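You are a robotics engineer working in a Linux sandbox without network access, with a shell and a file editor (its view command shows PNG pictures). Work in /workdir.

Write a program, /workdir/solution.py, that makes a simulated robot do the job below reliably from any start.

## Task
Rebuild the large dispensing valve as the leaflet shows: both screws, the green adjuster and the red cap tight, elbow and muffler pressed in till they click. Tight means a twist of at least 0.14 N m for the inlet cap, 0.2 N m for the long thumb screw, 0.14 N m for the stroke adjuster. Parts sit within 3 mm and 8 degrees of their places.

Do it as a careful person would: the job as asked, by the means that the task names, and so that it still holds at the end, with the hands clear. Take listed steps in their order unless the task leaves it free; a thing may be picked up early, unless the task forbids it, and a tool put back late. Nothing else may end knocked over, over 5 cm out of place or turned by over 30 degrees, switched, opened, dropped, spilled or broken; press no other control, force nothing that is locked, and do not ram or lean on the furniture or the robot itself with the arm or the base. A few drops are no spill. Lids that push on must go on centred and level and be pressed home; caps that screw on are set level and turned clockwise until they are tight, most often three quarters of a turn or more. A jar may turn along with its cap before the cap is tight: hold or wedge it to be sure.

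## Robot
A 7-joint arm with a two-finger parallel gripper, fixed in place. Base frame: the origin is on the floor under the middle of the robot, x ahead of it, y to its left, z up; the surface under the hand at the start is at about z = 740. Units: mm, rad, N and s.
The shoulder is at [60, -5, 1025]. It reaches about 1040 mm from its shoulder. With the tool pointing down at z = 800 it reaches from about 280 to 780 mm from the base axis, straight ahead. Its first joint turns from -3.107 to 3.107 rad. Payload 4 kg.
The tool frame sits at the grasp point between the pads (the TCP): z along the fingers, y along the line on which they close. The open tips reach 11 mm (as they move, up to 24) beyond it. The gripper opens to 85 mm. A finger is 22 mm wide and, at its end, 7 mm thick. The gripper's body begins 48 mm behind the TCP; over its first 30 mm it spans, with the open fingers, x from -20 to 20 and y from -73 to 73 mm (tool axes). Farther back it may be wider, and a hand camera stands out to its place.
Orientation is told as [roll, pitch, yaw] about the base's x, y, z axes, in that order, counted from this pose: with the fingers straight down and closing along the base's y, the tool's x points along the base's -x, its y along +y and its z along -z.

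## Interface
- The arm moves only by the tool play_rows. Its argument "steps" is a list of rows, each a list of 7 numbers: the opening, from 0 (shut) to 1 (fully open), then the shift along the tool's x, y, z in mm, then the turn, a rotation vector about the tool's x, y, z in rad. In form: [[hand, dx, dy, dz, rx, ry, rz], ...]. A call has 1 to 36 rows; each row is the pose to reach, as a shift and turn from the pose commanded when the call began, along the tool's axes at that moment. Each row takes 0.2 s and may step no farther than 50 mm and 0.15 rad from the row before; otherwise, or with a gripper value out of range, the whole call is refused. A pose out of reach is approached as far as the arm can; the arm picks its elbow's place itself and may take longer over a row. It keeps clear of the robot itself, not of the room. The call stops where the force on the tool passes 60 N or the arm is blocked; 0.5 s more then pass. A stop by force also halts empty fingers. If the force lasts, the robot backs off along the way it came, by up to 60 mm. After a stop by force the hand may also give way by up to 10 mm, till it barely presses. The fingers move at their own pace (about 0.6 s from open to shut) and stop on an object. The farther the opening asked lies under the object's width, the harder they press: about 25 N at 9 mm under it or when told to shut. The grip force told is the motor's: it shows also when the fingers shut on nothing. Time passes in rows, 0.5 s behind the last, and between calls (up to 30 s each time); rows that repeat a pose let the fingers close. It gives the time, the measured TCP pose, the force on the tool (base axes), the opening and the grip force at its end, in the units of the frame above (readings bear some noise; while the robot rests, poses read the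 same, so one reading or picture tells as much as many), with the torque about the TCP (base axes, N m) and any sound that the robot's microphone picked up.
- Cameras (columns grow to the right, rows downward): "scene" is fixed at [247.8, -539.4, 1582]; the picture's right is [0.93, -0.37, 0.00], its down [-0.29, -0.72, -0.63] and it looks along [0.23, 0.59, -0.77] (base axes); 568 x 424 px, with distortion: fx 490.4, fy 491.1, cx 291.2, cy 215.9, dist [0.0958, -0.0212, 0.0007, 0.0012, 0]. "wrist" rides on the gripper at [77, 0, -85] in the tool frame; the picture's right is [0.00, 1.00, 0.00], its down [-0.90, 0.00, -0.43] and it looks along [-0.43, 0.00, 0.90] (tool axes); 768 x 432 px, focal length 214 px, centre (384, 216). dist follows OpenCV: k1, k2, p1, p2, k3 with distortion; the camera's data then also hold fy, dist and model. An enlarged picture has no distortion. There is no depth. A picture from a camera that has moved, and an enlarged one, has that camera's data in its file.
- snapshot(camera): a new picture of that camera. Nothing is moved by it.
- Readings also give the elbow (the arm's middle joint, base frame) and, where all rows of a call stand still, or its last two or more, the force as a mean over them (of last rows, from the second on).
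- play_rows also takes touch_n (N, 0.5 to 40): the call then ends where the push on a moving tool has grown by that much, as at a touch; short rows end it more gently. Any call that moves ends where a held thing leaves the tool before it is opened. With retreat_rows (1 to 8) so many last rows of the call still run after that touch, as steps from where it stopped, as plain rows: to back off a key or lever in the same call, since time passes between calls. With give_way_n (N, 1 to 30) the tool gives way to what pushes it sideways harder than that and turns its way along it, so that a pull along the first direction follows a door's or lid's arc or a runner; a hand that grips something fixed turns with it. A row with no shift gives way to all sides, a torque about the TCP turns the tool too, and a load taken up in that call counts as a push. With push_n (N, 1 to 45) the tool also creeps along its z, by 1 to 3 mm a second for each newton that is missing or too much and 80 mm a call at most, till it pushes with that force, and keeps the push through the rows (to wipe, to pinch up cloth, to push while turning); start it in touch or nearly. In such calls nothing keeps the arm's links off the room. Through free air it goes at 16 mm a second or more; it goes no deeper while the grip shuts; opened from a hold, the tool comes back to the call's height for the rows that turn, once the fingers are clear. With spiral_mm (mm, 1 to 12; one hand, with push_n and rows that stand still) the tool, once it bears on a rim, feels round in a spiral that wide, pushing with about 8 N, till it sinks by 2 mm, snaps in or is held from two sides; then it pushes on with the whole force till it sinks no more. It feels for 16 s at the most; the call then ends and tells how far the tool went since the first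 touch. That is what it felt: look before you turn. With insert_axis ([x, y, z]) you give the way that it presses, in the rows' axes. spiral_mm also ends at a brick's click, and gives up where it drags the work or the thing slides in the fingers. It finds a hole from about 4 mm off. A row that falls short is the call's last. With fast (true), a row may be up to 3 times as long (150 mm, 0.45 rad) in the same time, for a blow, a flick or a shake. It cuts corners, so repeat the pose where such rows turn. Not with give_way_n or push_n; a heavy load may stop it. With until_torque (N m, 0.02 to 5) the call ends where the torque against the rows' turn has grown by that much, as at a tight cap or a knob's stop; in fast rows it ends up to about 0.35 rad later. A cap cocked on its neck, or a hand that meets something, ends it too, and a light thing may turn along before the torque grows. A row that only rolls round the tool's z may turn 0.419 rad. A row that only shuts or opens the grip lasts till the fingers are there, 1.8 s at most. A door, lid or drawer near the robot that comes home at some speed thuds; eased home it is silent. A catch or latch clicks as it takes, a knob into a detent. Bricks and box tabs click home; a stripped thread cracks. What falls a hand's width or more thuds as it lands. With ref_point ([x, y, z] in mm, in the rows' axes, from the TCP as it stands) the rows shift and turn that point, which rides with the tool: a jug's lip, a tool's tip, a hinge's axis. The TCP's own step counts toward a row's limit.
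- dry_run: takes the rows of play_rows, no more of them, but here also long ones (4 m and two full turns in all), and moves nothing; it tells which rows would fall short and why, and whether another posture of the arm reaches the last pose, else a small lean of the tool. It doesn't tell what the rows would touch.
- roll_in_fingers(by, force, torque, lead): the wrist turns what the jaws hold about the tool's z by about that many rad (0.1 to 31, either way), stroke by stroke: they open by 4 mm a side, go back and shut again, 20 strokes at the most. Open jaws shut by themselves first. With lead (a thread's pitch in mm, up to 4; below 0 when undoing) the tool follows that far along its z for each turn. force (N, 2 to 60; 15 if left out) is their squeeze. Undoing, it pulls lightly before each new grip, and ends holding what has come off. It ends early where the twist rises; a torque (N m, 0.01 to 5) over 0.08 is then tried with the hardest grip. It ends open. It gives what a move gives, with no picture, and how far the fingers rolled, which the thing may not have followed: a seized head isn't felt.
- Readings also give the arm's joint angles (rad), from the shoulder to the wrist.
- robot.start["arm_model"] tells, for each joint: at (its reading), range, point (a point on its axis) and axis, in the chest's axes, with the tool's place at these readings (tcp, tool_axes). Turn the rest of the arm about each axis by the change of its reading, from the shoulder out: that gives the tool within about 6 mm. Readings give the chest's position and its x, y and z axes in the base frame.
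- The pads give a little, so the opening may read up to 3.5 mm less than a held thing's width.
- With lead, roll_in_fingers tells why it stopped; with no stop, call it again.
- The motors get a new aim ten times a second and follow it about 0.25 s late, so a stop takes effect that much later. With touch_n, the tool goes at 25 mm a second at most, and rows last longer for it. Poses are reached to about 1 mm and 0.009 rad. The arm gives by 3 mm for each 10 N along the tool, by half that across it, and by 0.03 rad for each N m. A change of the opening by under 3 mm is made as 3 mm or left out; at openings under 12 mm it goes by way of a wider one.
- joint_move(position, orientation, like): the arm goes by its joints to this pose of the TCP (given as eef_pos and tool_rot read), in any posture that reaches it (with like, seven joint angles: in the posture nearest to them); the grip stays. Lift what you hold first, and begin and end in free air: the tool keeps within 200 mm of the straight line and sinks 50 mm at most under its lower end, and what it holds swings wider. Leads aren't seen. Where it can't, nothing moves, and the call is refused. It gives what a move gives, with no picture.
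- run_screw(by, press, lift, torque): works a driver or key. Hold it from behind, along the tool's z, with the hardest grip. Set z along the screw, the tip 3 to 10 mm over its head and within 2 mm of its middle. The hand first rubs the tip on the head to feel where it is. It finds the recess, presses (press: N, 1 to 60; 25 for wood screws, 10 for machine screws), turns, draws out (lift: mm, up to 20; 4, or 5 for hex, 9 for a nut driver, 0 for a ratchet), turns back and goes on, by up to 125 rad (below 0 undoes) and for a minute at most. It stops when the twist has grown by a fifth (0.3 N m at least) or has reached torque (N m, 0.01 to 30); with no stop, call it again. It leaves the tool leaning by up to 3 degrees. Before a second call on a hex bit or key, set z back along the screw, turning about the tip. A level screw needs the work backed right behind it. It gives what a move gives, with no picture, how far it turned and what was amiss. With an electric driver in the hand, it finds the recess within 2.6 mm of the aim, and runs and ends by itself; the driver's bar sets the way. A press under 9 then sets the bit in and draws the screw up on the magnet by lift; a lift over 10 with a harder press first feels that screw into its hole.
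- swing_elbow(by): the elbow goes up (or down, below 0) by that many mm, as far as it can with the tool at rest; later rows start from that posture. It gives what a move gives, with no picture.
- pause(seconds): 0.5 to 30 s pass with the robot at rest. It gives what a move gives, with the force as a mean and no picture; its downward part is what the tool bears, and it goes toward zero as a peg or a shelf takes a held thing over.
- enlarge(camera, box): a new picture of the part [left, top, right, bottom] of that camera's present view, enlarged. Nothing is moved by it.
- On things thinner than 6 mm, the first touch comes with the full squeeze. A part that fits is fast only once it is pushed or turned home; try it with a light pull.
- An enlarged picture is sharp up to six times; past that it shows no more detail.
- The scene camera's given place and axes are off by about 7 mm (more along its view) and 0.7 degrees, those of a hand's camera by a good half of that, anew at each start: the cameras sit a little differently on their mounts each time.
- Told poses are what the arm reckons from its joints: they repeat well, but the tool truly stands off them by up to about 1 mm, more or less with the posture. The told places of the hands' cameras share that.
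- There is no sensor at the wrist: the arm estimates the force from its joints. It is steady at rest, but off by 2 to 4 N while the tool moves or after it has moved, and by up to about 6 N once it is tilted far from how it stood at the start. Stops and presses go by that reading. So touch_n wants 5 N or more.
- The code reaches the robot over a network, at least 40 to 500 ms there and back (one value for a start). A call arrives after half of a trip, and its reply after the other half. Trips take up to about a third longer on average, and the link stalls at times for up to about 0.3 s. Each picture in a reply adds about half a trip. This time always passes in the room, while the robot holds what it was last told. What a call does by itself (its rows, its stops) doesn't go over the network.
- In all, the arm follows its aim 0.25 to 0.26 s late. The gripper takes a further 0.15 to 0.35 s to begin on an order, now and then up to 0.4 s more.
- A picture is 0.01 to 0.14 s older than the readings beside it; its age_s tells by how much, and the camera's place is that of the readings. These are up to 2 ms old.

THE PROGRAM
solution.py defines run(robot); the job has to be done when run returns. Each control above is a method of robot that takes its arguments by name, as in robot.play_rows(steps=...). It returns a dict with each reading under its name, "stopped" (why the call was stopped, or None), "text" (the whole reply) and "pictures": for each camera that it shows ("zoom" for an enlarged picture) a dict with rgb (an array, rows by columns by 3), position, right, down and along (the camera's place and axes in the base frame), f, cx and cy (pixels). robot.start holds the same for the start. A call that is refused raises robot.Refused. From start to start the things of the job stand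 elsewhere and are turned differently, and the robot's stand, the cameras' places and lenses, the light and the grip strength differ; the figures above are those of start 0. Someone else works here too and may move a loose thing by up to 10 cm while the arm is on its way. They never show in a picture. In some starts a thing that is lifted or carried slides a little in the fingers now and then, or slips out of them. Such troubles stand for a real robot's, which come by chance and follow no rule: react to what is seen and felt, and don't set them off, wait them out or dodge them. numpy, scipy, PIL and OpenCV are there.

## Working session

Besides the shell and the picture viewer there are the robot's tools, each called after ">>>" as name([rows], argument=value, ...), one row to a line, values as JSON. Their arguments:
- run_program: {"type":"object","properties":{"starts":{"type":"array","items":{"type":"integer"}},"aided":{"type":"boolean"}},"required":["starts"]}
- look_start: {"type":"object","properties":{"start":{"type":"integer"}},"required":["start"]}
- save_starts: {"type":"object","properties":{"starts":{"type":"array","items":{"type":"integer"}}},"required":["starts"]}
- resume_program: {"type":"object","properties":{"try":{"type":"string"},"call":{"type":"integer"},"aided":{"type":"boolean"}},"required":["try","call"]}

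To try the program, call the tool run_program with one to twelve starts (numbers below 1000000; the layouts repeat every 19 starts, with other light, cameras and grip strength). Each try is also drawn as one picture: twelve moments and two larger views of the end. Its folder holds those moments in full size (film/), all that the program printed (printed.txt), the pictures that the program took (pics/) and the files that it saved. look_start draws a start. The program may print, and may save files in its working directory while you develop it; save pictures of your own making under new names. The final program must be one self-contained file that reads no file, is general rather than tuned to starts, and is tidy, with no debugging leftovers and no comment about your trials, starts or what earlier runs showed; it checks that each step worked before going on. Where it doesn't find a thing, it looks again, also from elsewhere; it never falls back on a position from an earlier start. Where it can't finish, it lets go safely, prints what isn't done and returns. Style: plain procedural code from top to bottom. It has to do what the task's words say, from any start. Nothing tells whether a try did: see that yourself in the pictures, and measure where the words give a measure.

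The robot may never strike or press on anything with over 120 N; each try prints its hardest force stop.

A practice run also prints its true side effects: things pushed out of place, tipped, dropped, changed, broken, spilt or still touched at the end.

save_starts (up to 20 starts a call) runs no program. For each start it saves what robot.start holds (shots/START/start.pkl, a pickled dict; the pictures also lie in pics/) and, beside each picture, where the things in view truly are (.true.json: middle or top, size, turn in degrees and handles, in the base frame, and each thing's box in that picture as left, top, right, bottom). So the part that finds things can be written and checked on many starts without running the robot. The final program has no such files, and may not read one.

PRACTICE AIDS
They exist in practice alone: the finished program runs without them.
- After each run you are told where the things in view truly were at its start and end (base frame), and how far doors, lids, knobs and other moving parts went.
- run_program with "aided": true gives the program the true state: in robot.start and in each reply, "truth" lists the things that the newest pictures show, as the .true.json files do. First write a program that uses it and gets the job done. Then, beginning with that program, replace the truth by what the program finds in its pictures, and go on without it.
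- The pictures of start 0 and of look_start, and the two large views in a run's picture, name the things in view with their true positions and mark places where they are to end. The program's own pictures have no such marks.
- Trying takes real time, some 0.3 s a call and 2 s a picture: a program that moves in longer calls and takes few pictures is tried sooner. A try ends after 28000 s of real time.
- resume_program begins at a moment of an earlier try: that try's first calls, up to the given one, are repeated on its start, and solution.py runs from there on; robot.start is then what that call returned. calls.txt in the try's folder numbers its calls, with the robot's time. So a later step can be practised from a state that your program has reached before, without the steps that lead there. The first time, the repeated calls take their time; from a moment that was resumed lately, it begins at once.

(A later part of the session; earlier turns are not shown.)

```bash
cd /workdir && ls && wc -l src/* && cat mk.sh && cat src/a_head.py src/b_shape.py src/c_parts.py
```

```text
col.pkl
dl.py
dv.py
e1.py
ed.py
lib0.py
lib1.py
m_col.py
m_parts.py
m_valve.py
meas.py
mk.sh
mont.py
ov.py
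pics
runs
seeds.pkl
seeds.py
shots
solution.py
src
src_bak3
src_bak4
src_bak5
src_bak6
src_bak7
start0
sv.py
t1.py
t_bl.py
t_cal.py
t_cal2.py
t_cal3.py
t_cal4.py
t_cal5.py
t_cal6.py
t_chain.py
t_cl.py
t_col.py
t_crop.py
t_cy.py
t_dbg.py
t_dbg2.py
t_det.py
t_grip.py
t_grip2.py
t_id.py
t_id2.py
t_l15.py
t_lean.py
t_mem.py
t_net.py
t_perch.py
t_plan.py
t_push.py
t_r.py
t_rack.py
t_ref.py
t_refit.py
t_remap.py
t_room.py
t_rooms.py
t_rs.py
t_scr.py
t_sw.py
t_tmp.py
t_tmp2.py
t_true.py
t_x.py
tr.py
tri.py
v
z_elbow.py
z_flip.py
    57 src/a_head.py
   123 src/b_shape.py
   139 src/c_parts.py
   172 src/d_fit.py
   254 src/e_arm.py
   115 src/f_look.py
   480 src/g_find.py
   286 src/h_plan.py
   211 src/i_handle.py
   280 src/j_job.py
   111 src/old_i_job.txt
    99 src/z_dev.py
  2327 total
#!/bin/bash
cd /workdir && cat src/[a-j]_*.py src/z_dev.py $@ > solution.py && python3 -c "import solution"
"""Rebuilds the large dispensing valve as its leaflet shows.

Lengths are in mm and angles in rad, in the robot's base frame. A pose is a 4 x 4 matrix.
"""
import functools
import itertools
import math
import re
from types import SimpleNamespace

import cv2
import numpy as np
from scipy import ndimage, optimize, spatial
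from scipy.spatial.transform import Rotation

PI = math.pi
UP = np.array([0.0, 0.0, 1.0])
CORNERS = np.stack(np.meshgrid(*[[-1, 1]] * 3), -1).reshape(-1, 3)
state = SimpleNamespace()


# ---------------------------------------------------------------- poses

def spin(vector):
    return Rotation.from_rotvec(vector).as_matrix()


def pose_of(place=(0, 0, 0), axes=np.eye(3)):
    pose = np.eye(4)
    pose[:3, :3], pose[:3, 3] = axes, place
    return pose


def apply(pose, points):
    return np.asarray(points, float) @ pose[:3, :3].T + pose[:3, 3]


def unapply(pose, points):
    return (np.asarray(points, float) - pose[:3, 3]) @ pose[:3, :3]


def unit(vectors):
    return vectors / (np.linalg.norm(vectors, axis=-1, keepdims=True) + 1e-9)


def wrap(angle):
    return (angle + PI) % (2 * PI) - PI


def slope_of(pose):
    """The angle between a pose's z and the upright."""
    return math.acos(np.clip(pose[2, 2], -1, 1))


def heading(vector):
    return math.atan2(vector[1], vector[0])


# ---------------------------------------------------------------- shapes

def turned(colour, *profile, at=(0, 0, 0), axes=np.eye(3)):
    """A solid of revolution; its profile lists (radius, height) from the bottom up."""
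    radii, heights = np.array(profile, float).T
    return SimpleNamespace(colour=colour, radii=radii, heights=heights, pose=pose_of(at, axes),
                           half=np.array([radii.max(), radii.max(), np.ptp(heights) / 2]),
                           middle=np.array([0, 0, (heights[0] + heights[-1]) / 2]),
                           corners=np.vstack([circle(radius, z, 5)[0] for radius, z in profile]))


def block(colour, xs, ys, zs):
    limits = np.array([xs, ys, zs], float)
    return SimpleNamespace(colour=colour, radii=None, pose=pose_of(limits.mean(axis=1)),
                           half=np.ptp(limits, axis=1) / 2, middle=np.zeros(3),
                           corners=CORNERS * np.ptp(limits, axis=1) / 2)


def hole(x, y, z, radius, chamfer=0.0, depth=None, colour=None, facing=1):
    """The mouth of a hole in a face that looks up (or down); colour is what shows inside it."""
    depth = chamfer if depth is None else depth
    rims = [(radius + chamfer, z)] + ([(radius, z - facing * depth)] if chamfer else [])
    return SimpleNamespace(at=np.array([x, y, z], float), rims=rims, colour=colour, facing=facing)


def circle(radius, z, spacing):
    angles = np.linspace(0, 2 * PI, max(10, round(2 * PI * radius / spacing)), endpoint=False)
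    cos, sin = np.cos(angles), np.sin(angles)
    return np.c_[radius * cos, radius * sin, 0 * cos + z], np.c_[-sin, cos, 0 * cos]


def line(start, end, spacing):
    count = max(1, round(np.linalg.norm(end - start) / spacing))
    points = start + (np.arange(count)[:, None] + 0.5) / count * (end - start)
    return points, np.tile(unit(end - start), (count, 1))


def gap_to(solid, points):
    """Distance of points (in the shape's frame) from a solid; below 0 inside it."""
    local = unapply(solid.pose, points)
    if solid.radii is None:
        over = np.abs(local) - solid.half
    else:
        radius = np.interp(local[..., 2], solid.heights + 1e-6 * np.arange(len(solid.heights)), solid.radii)
        over = np.stack([np.hypot(local[..., 0], local[..., 1]) - radius,
                         np.abs(local[..., 2] - solid.middle[2]) - solid.half[2]], -1)
    return np.linalg.norm(np.maximum(over, 0), axis=-1) + np.minimum(over.max(axis=-1), 0)


def skin_of(solid, spacing):
    """Points spread over a solid's surface."""
    if solid.radii is None:
        faces = []
        for axis in range(3):
            ticks = [line(-solid.half[[k]], solid.half[[k]], spacing)[0][:, 0] for k in range(3)]
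            ticks[axis] = [-solid.half[axis], solid.half[axis]]
            faces.append(np.stack(np.meshgrid(*ticks), -1).reshape(-1, 3))
    else:
        corners = np.c_[np.r_[0, solid.radii, 0], np.r_[solid.heights[0], solid.heights, solid.heights[-1]]]
        faces = [circle(radius, z, spacing)[0] for a, b in zip(corners, corners[1:])
                 if np.linalg.norm(b - a) > 1.5 for radius, z in line(a, b, spacing)[0]]
    return apply(solid.pose, np.vstack(faces))


def shape(solids, holes=(), spacing=1.5):
    """A thing's model: its solids, the points along its edges, and coloured points on its skin."""
    edges, lifts, skin, colours = [], [], [], []
    for solid in solids:
        if solid.radii is None:
            own = [line(a, b, spacing) for a in solid.corners for b in solid.corners
                   if (b > a).sum() == 1 == (a != b).sum()]
        else:
            own = [circle(radius, z, spacing) for radius, z in zip(solid.radii, solid.heights)]
        edges += [(apply(solid.pose, points), along @ solid.pose[:3, :3].T) for points, along in own]
        lifts += [0 * points for points, _ in own]
        skin.append(skin_of(solid, 1.6 * spacing))
        colours += [solid.colour] * len(skin[-1])
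    skin, colours = np.vstack(skin), np.array(colours, object)
    for mouth in holes:
        for radius, z in mouth.rims:
            points, along = circle(radius, z, min(spacing, 1.5))
            edges.append((points + mouth.at * [1, 1, 0], along))
            lifts.append(0 * points + UP * (mouth.at[2] - z))
        within = np.linalg.norm((skin - mouth.at) * [1, 1, 20], axis=1) < mouth.rims[0][0] + 0.3
        colours[within] = mouth.colour
    points, along = (np.vstack(column) for column in zip(*edges))
    painted = np.array([colour is not None for colour in colours])
    return SimpleNamespace(solids=solids, holes=holes, spacing=spacing, points=points, along=along,
                           probes=points + np.vstack(lifts), skin=skin[painted], colours=colours[painted],
                           hull=np.vstack([skin, points]))


def in_sight(model, points, eye, holes=()):
    """Which points (in the model's frame) the model doesn't hide from the eye; it may look down some holes."""
    steps = np.array([0.7, 1.5, 2.5, 4, 6, 9, 13, 18, 24, 32, 42, 55, 70, 90, 115])[:, None, None]
    rays = points + steps * unit(eye - points)
    gaps = np.min([gap_to(solid, rays) for solid in model.solids], axis=0)
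    for mouth in holes:
        gaps = np.maximum(gaps, mouth.rims[-1][0] - np.linalg.norm((rays - mouth.at)[..., :2], axis=-1))
    return gaps.min(axis=0) > -0.08


def outline(model, eye):
    """The points and directions of all edges and contours that show from the eye (model's frame)."""
    found, probes = [(model.points, model.along)], [model.probes]
    for solid in model.solids:
        if solid.radii is None:
            continue
        local = unapply(solid.pose, eye)
        for r0, r1, z0, z1 in zip(solid.radii, solid.radii[1:], solid.heights, solid.heights[1:]):
            cos = (r0 + (r1 - r0) * (local[2] - z0) / max(z1 - z0, 1e-6)) / max(np.hypot(*local[:2]), 1e-6)
            if z1 - z0 < 2.5 or abs(cos) > 0.95:
                continue
            for angle in heading(local) + np.array([-1, 1]) * math.acos(cos):
                out = np.array([math.cos(angle), math.sin(angle), 0])
                ends = apply(solid.pose, [r0 * out + z0 * UP, r1 * out + z1 * UP])
                found.append(line(*ends, 0.7 * model.spacing))
                probes.append(found[-1][0])
    points, along = (np.vstack(column) for column in zip(*found))
    shown = in_sight(model, np.vstack(probes), eye)
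    return points[shown], along[shown]


# ---------------------------------------------------------------- the things of the job
# A part's frame has its origin under its foot and z up, as the part sits in the finished valve.
# The valve's frame has its origin in the mouth of the bore, and x towards the inlet.

def ring(colour, radius, height, *holes):
    return shape([turned(colour, (radius - 1, 0), (radius, 1), (radius, height - 1), (radius - 1, height))], holes, 1.0)


def through(height, radius, chamfer, colour=None):
    return hole(0, 0, height, radius, chamfer, colour=colour), hole(0, 0, 0, radius, chamfer, facing=-1)


def pair(x, z, radius, chamfer, facing=1):
    return [hole(side * x, 0, z, radius, chamfer, facing=facing) for side in (-1, 1)]


def underside(radius):
    return [hole(0, 0, 0, radius, facing=-1)] + pair(23, 0, 2.8, 0.9, -1) + pair(SCREW_X, 0, 3.4, 0, -1)


def dowels(foot, top):
    return [turned(None, (2.4, foot), (2.4, top - 1), (1.4, top), at=(side * 23, 0, 0)) for side in (-1, 1)]


def rack(height, holes):
    tabs = [block("white", (side * 84 - 6, side * 84 + 6), (-15, 15), (0, 2)) for side in (-1, 1)]
    bolts = [turned(None, (4.2, 2), (4.2, 6), at=(side * 84, 0, 0)) for side in (-1, 1)]
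    return shape([block("white", (-78, 78), (-15, 15), (0, height))] + tabs + bolts,
                 [hole(x, 0, height, radius, 0.9) for x, radius in holes], 2.5)


SIDEWAYS = spin([0, PI / 2, 0])
VALVE_HEIGHT, INLET_X, SCREW_X, BLUE_X, RED_X = 72.0, 83.0, 35.0, -70.0, -100.0
MODELS = {
    "valve": shape(
        [block("dark", (-60, 115.5), (-42, 42), (-72, -65.5)), block("metal", (-42, 100), (-22, 22), (-40, 0)),
         turned("brass", (10.2, 0), (10.2, 17.6), at=(INLET_X, 0, 0))] + dowels(0, 22)
        + [turned(None, (4.2, -65.5), (4.2, -60.5), at=(x, y, 0)) for x in (-49, 104.5) for y in (-31.2, 31.2)],
        [hole(0, 0, 0, 11, 1), hole(INLET_X, 0, 17.6, 8.1)] + pair(SCREW_X, 0, 3.3, 0.75), 2.5),
    "low rack": rack(19, [(-60, 4.2), (0, 3.2), (60, 4.2)]),
    "tall rack": rack(44, [(-62, 3.3), (0, 3.2), (62, 3.3)]),
    "strainer": shape([turned("slate", (6.2, 0), (7.1, 1), (7.1, 24)), turned("brass", (7.2, 24), (7.2, 28))],
                      [hole(0, 0, 28, 4.9, colour="metal")], 1.0),
    "cap": shape([turned("red", (14, 0), (14, 28.8), (12.8, 30))], [hole(0, 0, 0, 10.5, colour="red", facing=-1)], 1.2),
    "seat": ring("slate", 10.5, 18, hole(0, 0, 18, 3.4, 2.9, 3.3, "dark"), hole(0, 0, 0, 3.3, facing=-1)),
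    "lantern ring": ring("brass", 10.5, 15, *through(15, 3.4, 1.5)),
    "packing": ring("white", 10.5, 12, *through(12, 3.3, 1.5)),
    "plate": shape([block("tan", (-42, 42), (-22, 22), (0, 12))],
                   [hole(0, 0, 12, 11, 0.9)] + pair(23, 12, 2.8, 0.6) + pair(SCREW_X, 12, 3.4, 0.6), 2.0),
    "cylinder": shape([block("metal", (-42, 42), (-22, 22), (0, 46))] + dowels(46, 54),
                      [hole(0, 0, 46, 15, 1.1, colour="metal")] + pair(SCREW_X, 46, 3.4, 0.8) + underside(3.3), 2.0),
    "buffer ring": ring("orange", 14, 12, *through(12, 7.8, 0.5)),
    "piston": shape(
        [turned("metal", (0.6, 0), (2.95, 4.7), (2.95, 56)),
         turned("metal", (13.6, 56), (14.6, 57), (14.6, 59.7), (14.6, 65.3), (14.6, 68), (13.6, 69)),
         turned("metal", (7, 69), (7, 92.8), (5.8, 94))], (), 1.5),
    "spring": shape([turned("blue", (9.85, 1.2), (9.85, 24.8))],
                    [hole(0, 0, 24.8, 7.6), hole(0, 0, 1.2, 7.6, facing=-1)], 1.0),
    "cup": shape([turned("yellow", (12.6, 0), (12.6, 9.9), (11.4, 11))],
                 [hole(0, 0, 0, 10.3, colour="yellow", facing=-1)], 1.0),
    "cover": shape(
        [block("dark", (-42, 42), (-22, 22), (0, 26)), block("dark", (-112, -42), (-22, 22), (0, 12)),
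         turned("metal", (8.7, 26), (8.7, 31))]
        + [turned(None, (radius, 12), (radius, 22), at=(x, 0, 0)) for x, radius in ((BLUE_X, 7.5), (RED_X, 8.5))]
        + [turned("blue", (6.7, 24.5), (6.7, 27), at=(BLUE_X, 0, 0)),
           turned("red", (7.7, 24.5), (7.7, 27), at=(RED_X, 0, 0))],
        [hole(0, 0, 31, 4.1, 1.1), hole(BLUE_X, 0, 27, 2.9, 0.7), hole(RED_X, 0, 27, 3.9, 0.7)]
        + pair(SCREW_X, 26, 3.4, 1.1) + underside(14), 2.0),
    "screw": shape([turned("metal", (2.2, 0), (2.95, 1), (2.95, 93)), turned("metal", (6, 93), (6, 105)),
                    turned("metal", (12.2, 105), (12.2, 118.2), (11.4, 119))], (), 1.5),
    "adjuster": shape([turned("metal", (2.9, 0), (3.85, 1), (3.85, 9.3)), turned("metal", (7.05, 9.3), (7.05, 37.2)),
                       turned("green", (14.1, 37.2), (14.1, 51), (13.1, 52))], (), 1.2),
    "elbow": shape([turned("metal", (2.2, 0), (3, 1), (3, 13)), turned("blue", (6.5, 13), (6.5, 35.8), (5.3, 37)),
                    turned("blue", (5.5, 0), (5.5, 16), at=(0, 0, 30.3), axes=SIDEWAYS),
                    turned("metal", (4.9, 16), (4.9, 18.9), at=(0, 0, 30.3), axes=SIDEWAYS)], (), 1.0),
    "muffler": shape([turned("dark", (3.1, 0), (3.9, 1), (3.9, 13)), turned("dark", (8.85, 13), (8.85, 20)),
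                      turned("white", (8.55, 20), (8.55, 45), (6.6, 47))], (), 1.2),
}


def resting(model, axes):
    """The pose in which a thing that is turned so rests on z = 0, with its middle over the origin."""
    points = model.hull @ axes.T
    return pose_of(-np.r_[(points.min(axis=0) + points.max(axis=0))[:2] / 2, points[:, 2].min()], axes)


def lying(slope=0.0, roll=0.0):
    return spin([0, PI / 2 - slope, 0]) @ spin(roll * UP)


def rolled(angle):
    return spin([angle, 0, 0])


STANDING, OVERTURNED = np.eye(3), spin([0, PI, 0])
WAYS_UP = {"piston": [lying(), lying(-0.29)], "screw": [lying(0.089)], "adjuster": [lying(0.245), OVERTURNED],
           "elbow": [lying(roll=PI / 2), lying(roll=-PI / 2)], "muffler": [lying(), OVERTURNED],
           "cylinder": [STANDING, rolled(PI / 2), lying(), rolled(PI - 0.37)],
           "cover": [STANDING, rolled(PI / 2), rolled(-PI / 2), lying(), OVERTURNED],
           **dict.fromkeys(["lantern ring", "packing", "buffer ring", "spring"], [STANDING, lying()]),
           **dict.fromkeys(["plate", "valve", "low rack", "tall rack"], [STANDING])}
RESTS = {kind: [resting(model, axes) for axes in WAYS_UP.get(kind, [STANDING, lying(), OVERTURNED])]
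         for kind, model in MODELS.items()}
# These look nearly the same end for end, over these lengths.
TWO_ENDED = {"strainer": 28, "cap": 30, "seat": 18, "cup": 11, "cylinder": 46}
LONG_PARTS = ("piston", "screw", "adjuster", "elbow", "muffler")
HOVER, SEATED = 14.0, 4.5


def socket(host, x, seat, mouth, entry=None, turn=0.0, slack=0.0, lead=0.0, torque=0.0):
    """A place on a host, x along it, with the heights (in its frame) of the seated foot, the rim and the way in.

    A thread (with its lead, and the torque that makes it tight) or a catch first holds the foot up by the slack.
    """
    return SimpleNamespace(host=host, pose=pose_of((x, 0, seat), spin(turn * UP)), mouth=mouth, slack=slack,
                           rise=(mouth if entry is None else entry) - seat + HOVER, lead=lead, torque=torque)


# The parts in the leaflet's order.
SOCKETS = {
    "strainer": socket("valve", INLET_X, 0, 17.6),
    "cap": socket("valve", INLET_X, 5, 0, entry=28, slack=3.5, lead=1.5, torque=0.14),
    "seat": socket("valve", 0, -34, 0),
    "lantern ring": socket("valve", 0, -15.7, 0),
    "packing": socket("valve", 0, -0.5, 0),
    "plate": socket("valve", 0, 0, 0, entry=22),
    "cylinder": socket("plate", 0, 12, 12, entry=22),
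    "buffer ring": socket("cylinder", 0, 8, 46),
    "piston": socket("cylinder", 0, -35.5, 46, entry=54),
    "spring": socket("cylinder", 0, 33.5, 46, entry=60),
    "cup": socket("cylinder", 0, 54, 46, entry=61),
    "cover": socket("cylinder", 0, 46, 46, entry=66),
    "first screw": socket("cover", SCREW_X, -66.7, 26, slack=7.2, lead=1.0, torque=0.2),
    "second screw": socket("cover", -SCREW_X, -66.7, 26, slack=7.2, lead=1.0, torque=0.2),
    "adjuster": socket("cover", 0, 21.3, 31, slack=3.7, lead=1.0, torque=0.14),
    "elbow": socket("cover", BLUE_X, 14.2, 27, turn=-PI / 2, slack=1.0),
    "muffler": socket("cover", RED_X, 14.2, 27, slack=1.0),
}
```

```bash
cd /workdir && cat src/h_plan.py
```

```text
# ---------------------------------------------------------------- planning grasps

X, Y = np.eye(3)[:2]


def hold_at(width, height, x=0.0, across=None, squeeze=10.0, aside=0.0):
    """Where the pads take a part, along which axis they close (None: any way across z), and how far off their middle."""
    return SimpleNamespace(width=width, point=np.array([x, 0, height]), across=across, squeeze=squeeze, aside=aside)


# A part goes into its socket by its first hold; the others serve to get it out of a tight spot.
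HOLDS = {
    "strainer": [hold_at(14.3, 25), hold_at(14.2, 12)], "cap": [hold_at(28, 19)], "seat": [hold_at(21, 16)],
    "lantern ring": [hold_at(21, 13.5)], "packing": [hold_at(21, 10)], "buffer ring": [hold_at(28, 12, squeeze=3)],
    "spring": [hold_at(19.7, 20)], "cup": [hold_at(25.2, 9)],
    "plate": [hold_at(44, 9, x, Y) for x in (0, -28, 28)] + [hold_at(84, 7, across=X)],
    "cylinder": [hold_at(44, 30, x, Y) for x in (0, -26, 26)] + [hold_at(44, 42, across=Y)] + [hold_at(84, z, across=X) for z in (23, 38)],
    "cover": [hold_at(44, 12, x, Y) for x in (-18, 15, 30)] + [hold_at(44, 8, -55, Y), hold_at(26, 13, -25, UP)],
    "piston": [hold_at(14, 84.5), hold_at(29.2, 62.5), hold_at(5.9, 42)],
    "screw": [hold_at(24.8, 112.5), hold_at(5.9, 78)], "adjuster": [hold_at(28.2, 45), hold_at(14.1, 22)],
    "elbow": [hold_at(25.4, 30, 6.2, X), hold_at(13, 13, across=X), hold_at(37, 18.5, across=UP), hold_at(6, 2)],
    "muffler": [hold_at(17.1, 35), hold_at(17.7, 15), *(hold_at(47, 23.5, across=UP, aside=by) for by in (0, 6, -6))],
}
for kind, length in (("strainer", 28), ("cap", 30), ("seat", 18), ("lantern ring", 15), ("packing", 12),
                     ("buffer ring", 12), ("spring", 26), ("cup", 11), ("adjuster", 52)):
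    HOLDS[kind] += [hold_at(length, length / 2, across=UP, squeeze=4, aside=by) for by in (0, 6, -6)]
SEATED_TURNS = {"plate": (0, PI), "cylinder": (0, PI), "cover": (0,), "elbow": (0,)}
SWINGING = ("plate", "cylinder", "cover", "piston", "adjuster", "elbow", "muffler")
TILTS = (0, 0.2, -0.2, 0.35, -0.35, 0.5, -0.5, 0.65, -0.65, 0.8, -0.8, 0.92, -0.92)
PAD_DEPTH = 6.0


def home_of(name):
    """A thing's pose once the valve is finished."""
    return home_of(SOCKETS[name].host) @ SOCKETS[name].pose if name in SOCKETS else state.things[name].pose


def foreseen(name):
    """The obstacles that there will be when a part's turn comes."""
    before = list(SOCKETS)[:list(SOCKETS).index(name)]
    return np.vstack([obstacles(name, *before)]
                     + [apply(home_of(other), MODELS[kind_of(other)].hull[::2]) for other in before])


def around(points, place):
    return points[np.linalg.norm(points[:, :2] - place[:2], axis=1) < 400]


def failures(tool):
    """How often the hand has failed at about this pose."""
    return sum(distance < 20 and angle < 0.4 for distance, angle in (apart(tool, other) for other in state.failed))


def tips_height(tool, width):
    return lowest(fingers(width).solids, tool)


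def grasp_at(thing, hold, yaw, tilt):
    """The tool's pose that takes a thing at a hold, nearer to the pads' lowest corner where the floor under it is in the way."""
    tool = tool_pose((0, 0, 0), yaw, tilt)
    tool[:3, 3] = apply(thing.pose, hold.point) + apply(tool, [hold.aside, 0, PAD_DEPTH - tip_reach(hold.width)])
    from_corner = tool[:3, :3] @ [np.clip(30 * tilt, -8, 8), 0, -PAD_DEPTH]
    lift = max(0.0, lowest(thing.model.solids, thing.pose) + 2 - tips_height(tool, hold.width))
    return pose_of(from_corner / from_corner[2] * lift) @ tool


def closing_yaws(thing, hold):
    """The yaws at which the fingers can close on a hold."""
    if hold.across is None and abs(thing.pose[2, 2]) > 0.9:
        return PI / 2 + np.arange(20) * PI / 10
    across = np.cross(thing.pose[:3, 2], UP) if hold.across is None else thing.pose[:3, :3] @ hold.across
    return heading(across) + np.array([-PI / 2, PI / 2]) if abs(across[2]) < 0.45 else []


def squared(grip, hold):
    """A thing's pose in the hand once the pads have centred it and turned it square to them."""
    axis, point = grip[:3, :3] @ (UP if hold.across is None else hold.across), apply(grip, hold.point)
    turn = np.cross(axis, unit(axis * (1 - Y if hold.across is None else Y)))
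    return pose_of(-point * Y) @ moved_by(grip, np.r_[0, 0, 0, turn], pose_of(point))


def open_width(hold, tool, points):
    """The widest handy opening for a grasp, and the room that it leaves."""
    for spare in (24, 16, 10, 7):
        width = min(hold.width + spare, FULLY_OPEN)
        room = min(hand_room(raised(tool, rise), width, points) for rise in (0, 25, 55))
        if room > min(5, spare / 4):
            break
    return width, room


def grasps(thing, holds, points):
    """The ways to take a thing, each with a cost for leaning and for lack of room, the cheapest first."""
    points, found = around(points, thing.pose[:3, 3]), []
    for rank, hold in enumerate(holds):
        yaws = closing_yaws(thing, hold)
        for yaw in yaws:
            for tilt in TILTS:
                tool = grasp_at(thing, hold, yaw, tilt)
                if not reachable(tool) or not reachable(raised(tool, 55)):
                    continue
                grip = squared(np.linalg.inv(tool) @ thing.pose, hold)
                own = apply(tool @ grip, thing.model.hull)
                if hand_room(tool, hold.width + 2, own) <= 0 or room_round(fingers(hold.width - 4).solids, tool, own) > -0.9:
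                    continue
                opening, room = open_width(hold, tool, points)
                if room > 1:
                    cost = (abs(tilt) + 3 / room + 2 / (opening - hold.width) + 0.08 * abs(roll_of(tool) - PI) + 0.2 * rank
                            + 2 * apart(tool @ grip, thing.pose)[1] + failures(tool))
                    found.append(SimpleNamespace(hold=hold, tool=tool, grip=grip, opening=opening, cost=cost))
                    if len(yaws) > 2 and thing.pose[2, 2] > 0.999:
                        break
    return sorted(found, key=lambda grasp: grasp.cost)


def release_pose(hold, grip, goal, mouth):
    """The tool's pose that brings a held thing to its goal, or as near as the fingers may come to the mouth."""
    tool = goal @ np.linalg.inv(grip)
    return raised(tool, max(0.0, mouth + 2.5 - tips_height(tool, hold.width)))


def plan_insertion(kind, options, place, points, turns):
    """The cheapest pair of a grasp and a pose of the hand that puts a thing into a socket, or None."""
    host, plans = home_of(place.host), []
    goal, points = host @ place.pose, around(points, host[:3, 3])
    for grasp in options:
        tool = goal @ np.linalg.inv(grasp.grip)
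        if abs(tilt_of(tool)) > (1.0 if kind in LONG_PARTS else 0.05) or abs(tool[2, 1]) > 0.1:
            continue
        for turn in turns or PI / 2 + np.arange(8) * PI / 4 - yaw_of(tool):
            spot = turned_about(goal, goal[:3, 3], turn)
            low = release_pose(grasp.hold, grasp.grip, spot, host[2, 3] + place.mouth)
            high = raised(spot, place.rise) @ np.linalg.inv(grasp.grip)
            if reachable(low) and reachable(high):
                cost = grasp.cost + 1.2 * abs(tilt_of(low)) + 0.2 * abs(wrap(yaw_of(low) - PI / 2)) + failures(low)
                plans.append(SimpleNamespace(grasp=grasp, cost=cost, low=low, high=high, place=place,
                                             spot=np.linalg.inv(host) @ spot))
    for plan in sorted(plans, key=lambda plan: plan.cost):
        if min(hand_room(tool, plan.grasp.hold.width + 8, points) for tool in (plan.low, plan.high)) > 1.5:
            return plan
    return None


def plan_next(thing, place, points):
    """A plan that takes a thing into its socket or, failing that, stands a lying elbow in a rack."""
    options = grasps(thing, HOLDS[thing.kind][:1], points)
    plan = plan_insertion(thing.kind, options, place, points, SEATED_TURNS.get(thing.kind))
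    if plan is None and thing.kind == "elbow" and thing.pose[2, 2] < 0.9:
        stands = [socket("tall rack", x, 31, 44) for x in (-62, 0, 62)] + [socket("low rack", 0, 6, 19)]
        plans = [plan_insertion("elbow", options, stand, points, None) for stand in stands if stand.host in state.things]
        plans = [plan for plan in plans if plan and reachable(tool_pose(plan.high[:3, 3] + 60 * UP, PI))]
        plan = min(plans, key=lambda plan: plan.cost, default=None)
    return plan


def free_spots(points, near):
    """Roomy places on the table that are easy to reach, the best first."""
    grid = state.table_top
    radius = np.linalg.norm(grid - SHOULDER[:2], axis=1)
    room = np.minimum(spatial.cKDTree(points[:, :2]).query(grid)[0], 110)
    worth = room - 0.15 * np.abs(radius - 480) - 0.03 * np.linalg.norm(grid - near[:2], axis=1)
    spots = []
    for index in np.argsort(-worth):
        if len(spots) < 24 and room[index] > 35 and all(np.linalg.norm(grid[index] - spot) > 55 for spot in spots):
            spots.append(grid[index])
    return spots


def leaning(model, rest, grip):
    """A thing's pose on the edge of its foot, so that the hand leans less and the thing still settles into its rest."""
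    low, points = rest @ np.linalg.inv(grip), apply(rest, model.hull)
    way, middle, foot = unit(low[:3, 2] * [1, 1, 0]), points.mean(axis=0), points[points[:, 2] < 0.3]
    edge = foot[(foot @ way).argmax()]
    angle = min(0.4 * math.atan2((edge - middle) @ way, middle[2]), PI - slope_of(low))
    return moved_by(rest, np.r_[0, 0, 0, angle * np.cross(UP, way)], pose_of(edge))


def set_downs(thing, options, rests, spots):
    """The ways to bring a thing from one of some grasps into one of some rests on a spot, the cheapest first."""
    grips, plans = {}, []
    for grasp in options:
        axes = grasp.grip[:3, 2] if grasp.hold.across is None else grasp.grip[:3, :3].ravel()
        grips.setdefault((id(grasp.hold), *np.round(axes, 2)), grasp)
    for grasp in grips.values():
        sides = [0] if grasp.hold.across is not None else np.array([-PI / 2, PI / 2]) - heading(grasp.grip[1, :3])
        for rest in (rest @ pose_of(axes=spin(side * UP)) for rest in rests for side in sides):
            release = leaning(thing.model, rest, grasp.grip) if rest[2, 2] > thing.pose[2, 2] + 0.3 else rest
            tool = release @ np.linalg.inv(grasp.grip)
            if abs(tool[2, 1]) > 0.3 or abs(tilt_of(tool)) > 0.95 or lowest(HAND_BODY, tool) < 6:
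                continue
            for rank, spot in enumerate(spots):
                for roll in np.arange(2, 15) * PI / 8:
                    there = pose_of(np.r_[spot, TABLE], spin((bearing(spot) + roll - yaw_of(tool)) * UP))
                    plans.append(SimpleNamespace(grasp=grasp, low=there @ tool, release=there @ release, goal=there @ rest,
                                                 place=None, rank=rank,
                                                 cost=grasp.cost + abs(tilt_of(tool)) + 0.1 * (abs(roll - PI) + rank)))
    return sorted(plans, key=lambda plan: plan.cost)


def has_room(thing, plan, points):
    """Whether the hand and the thing fit where a plan sets it down."""
    return (reachable(plan.low) and hand_room(plan.low, plan.grasp.hold.width + 8, points) > 5
            and room_round(thing.model.solids, plan.goal, points) > 10)


def plan_turn(thing, points):
    """A plan that brings a fallen thing a quarter of a turn nearer to standing upright, or None."""
    rests = [rest for rest in RESTS[thing.kind] if 0.3 < rest[2, 2] - thing.pose[2, 2] < 1.4]
    if not rests:
        return None
    plans = set_downs(thing, grasps(thing, HOLDS[thing.kind], points), rests, free_spots(points, thing.pose[:3, 3]))
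    return next((plan for plan in plans if has_room(thing, plan, points)), None)


def plan_onward(thing, place, points):
    return plan_next(thing, place, points) or plan_turn(thing, points)


def plan_rest(name, points, least_move=0):
    """A plan that sets a part down elsewhere on the table, so that it can go on from there; or None."""
    thing, later, tried = state.things[name], foreseen(name), []
    rests = [rest for rest in RESTS[thing.kind] if abs(rest[2, 2] - thing.pose[2, 2]) < 0.45]
    spots = [spot for spot in free_spots(np.vstack([points, later]), thing.pose[:3, 3])
             if np.linalg.norm(spot - middle_of(thing)[:2]) >= least_move][:10]
    for plan in set_downs(thing, grasps(thing, HOLDS[thing.kind], points), rests, spots):
        if len(tried) < 40 and not any(plan.rank == other.rank and (is_round(thing) or apart(plan.goal, other.goal)[1] < 0.7)
                                       for other in tried) and has_room(thing, plan, points):
            tried.append(plan)
            if plan_onward(new_thing(thing.kind, plan.goal), SOCKETS[name], later):
                return plan
    return None


def plan_for(name, points):
    return plan_onward(state.things[name], SOCKETS[name], points) or plan_rest(name, points)


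def plan_close(name):
    """A plan for a tight spot, which counts on the clutter being mapped a little wider than it is."""
    away = unit((state.clutter - middle_of(state.things[name])) * [1, 1, 0])
    return plan_for(name, np.vstack([state.clutter + 6 * away, obstacles(name)[len(state.clutter):]]))


def slides(thing, points):
    """The level shifts by which a thing can slide over the table, the one that frees it best first."""
    nearest = spatial.cKDTree(points[:, :2])

    def room(shift):
        return room_round(thing.model.solids, pose_of(shift) @ thing.pose, points)

    def worth(shift):
        return nearest.query((hull_of(thing)[::10] + shift)[:, :2])[0].mean() - 0.2 * np.linalg.norm(shift)

    return sorted((shift for length in (45, 100) for shift in circle(length, 0, length * PI / 12)[0]
                   if is_on_table(middle_of(thing) + shift, 45)
                   and min(room(share * shift) for share in np.linspace(0, 1, 9)) > min(room(0 * shift), 2) - 1),
                  key=worth, reverse=True)


def pushing_poses(thing, shift):
    """Poses of the shut hand, just behind a thing's stoutest piece, from which to push it along a level shift."""
    own, piece = hull_of(thing)[::2], max(thing.model.solids, key=lambda solid: solid.half.prod())
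    middle, floor, top = apply(thing.pose @ piece.pose, piece.middle), own[:, 2].min(), own[:, 2].max()
    for tilt, yaw, aside, height in itertools.product((0, 0.35, -0.35, 0.65, -0.65), heading(shift) + np.arange(4) * PI / 2,
                                                      (0, 8, -8), (floor + 3, max(floor + 8.5, top - 6))):
        tool = tool_pose(middle, yaw, tilt) @ pose_of([aside, 0, -tip_reach(0)])
        tool = raised(tool, height - tips_height(tool, 0))
        if room_round(fingers(0).solids[::4], tool, own) < -1.5:
            while room_round(fingers(0).solids, tool, own) < 3:
                tool = pose_of(-4 * unit(shift)) @ tool
            yield tool


def plan_push(name):
    """The hand's poses (over, behind and after) for a push that gets a hemmed-in part into the open, or None."""
    thing = state.things[name]
    points = around(obstacles(name), thing.pose[:3, 3])
    for shift in slides(thing, points):
        for tool in pushing_poses(thing, shift):
            over, after = raised(tool, 20) @ pose_of(-40 * UP), pose_of(shift) @ tool
            if not failures(tool) and all(hand_room(step, 0, points) > 1.5 and reachable(step)
                                          for step in [tool] + straight(tool, after, 12) + straight(tool, over, 12)):
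                return over, tool, after
    return None
```

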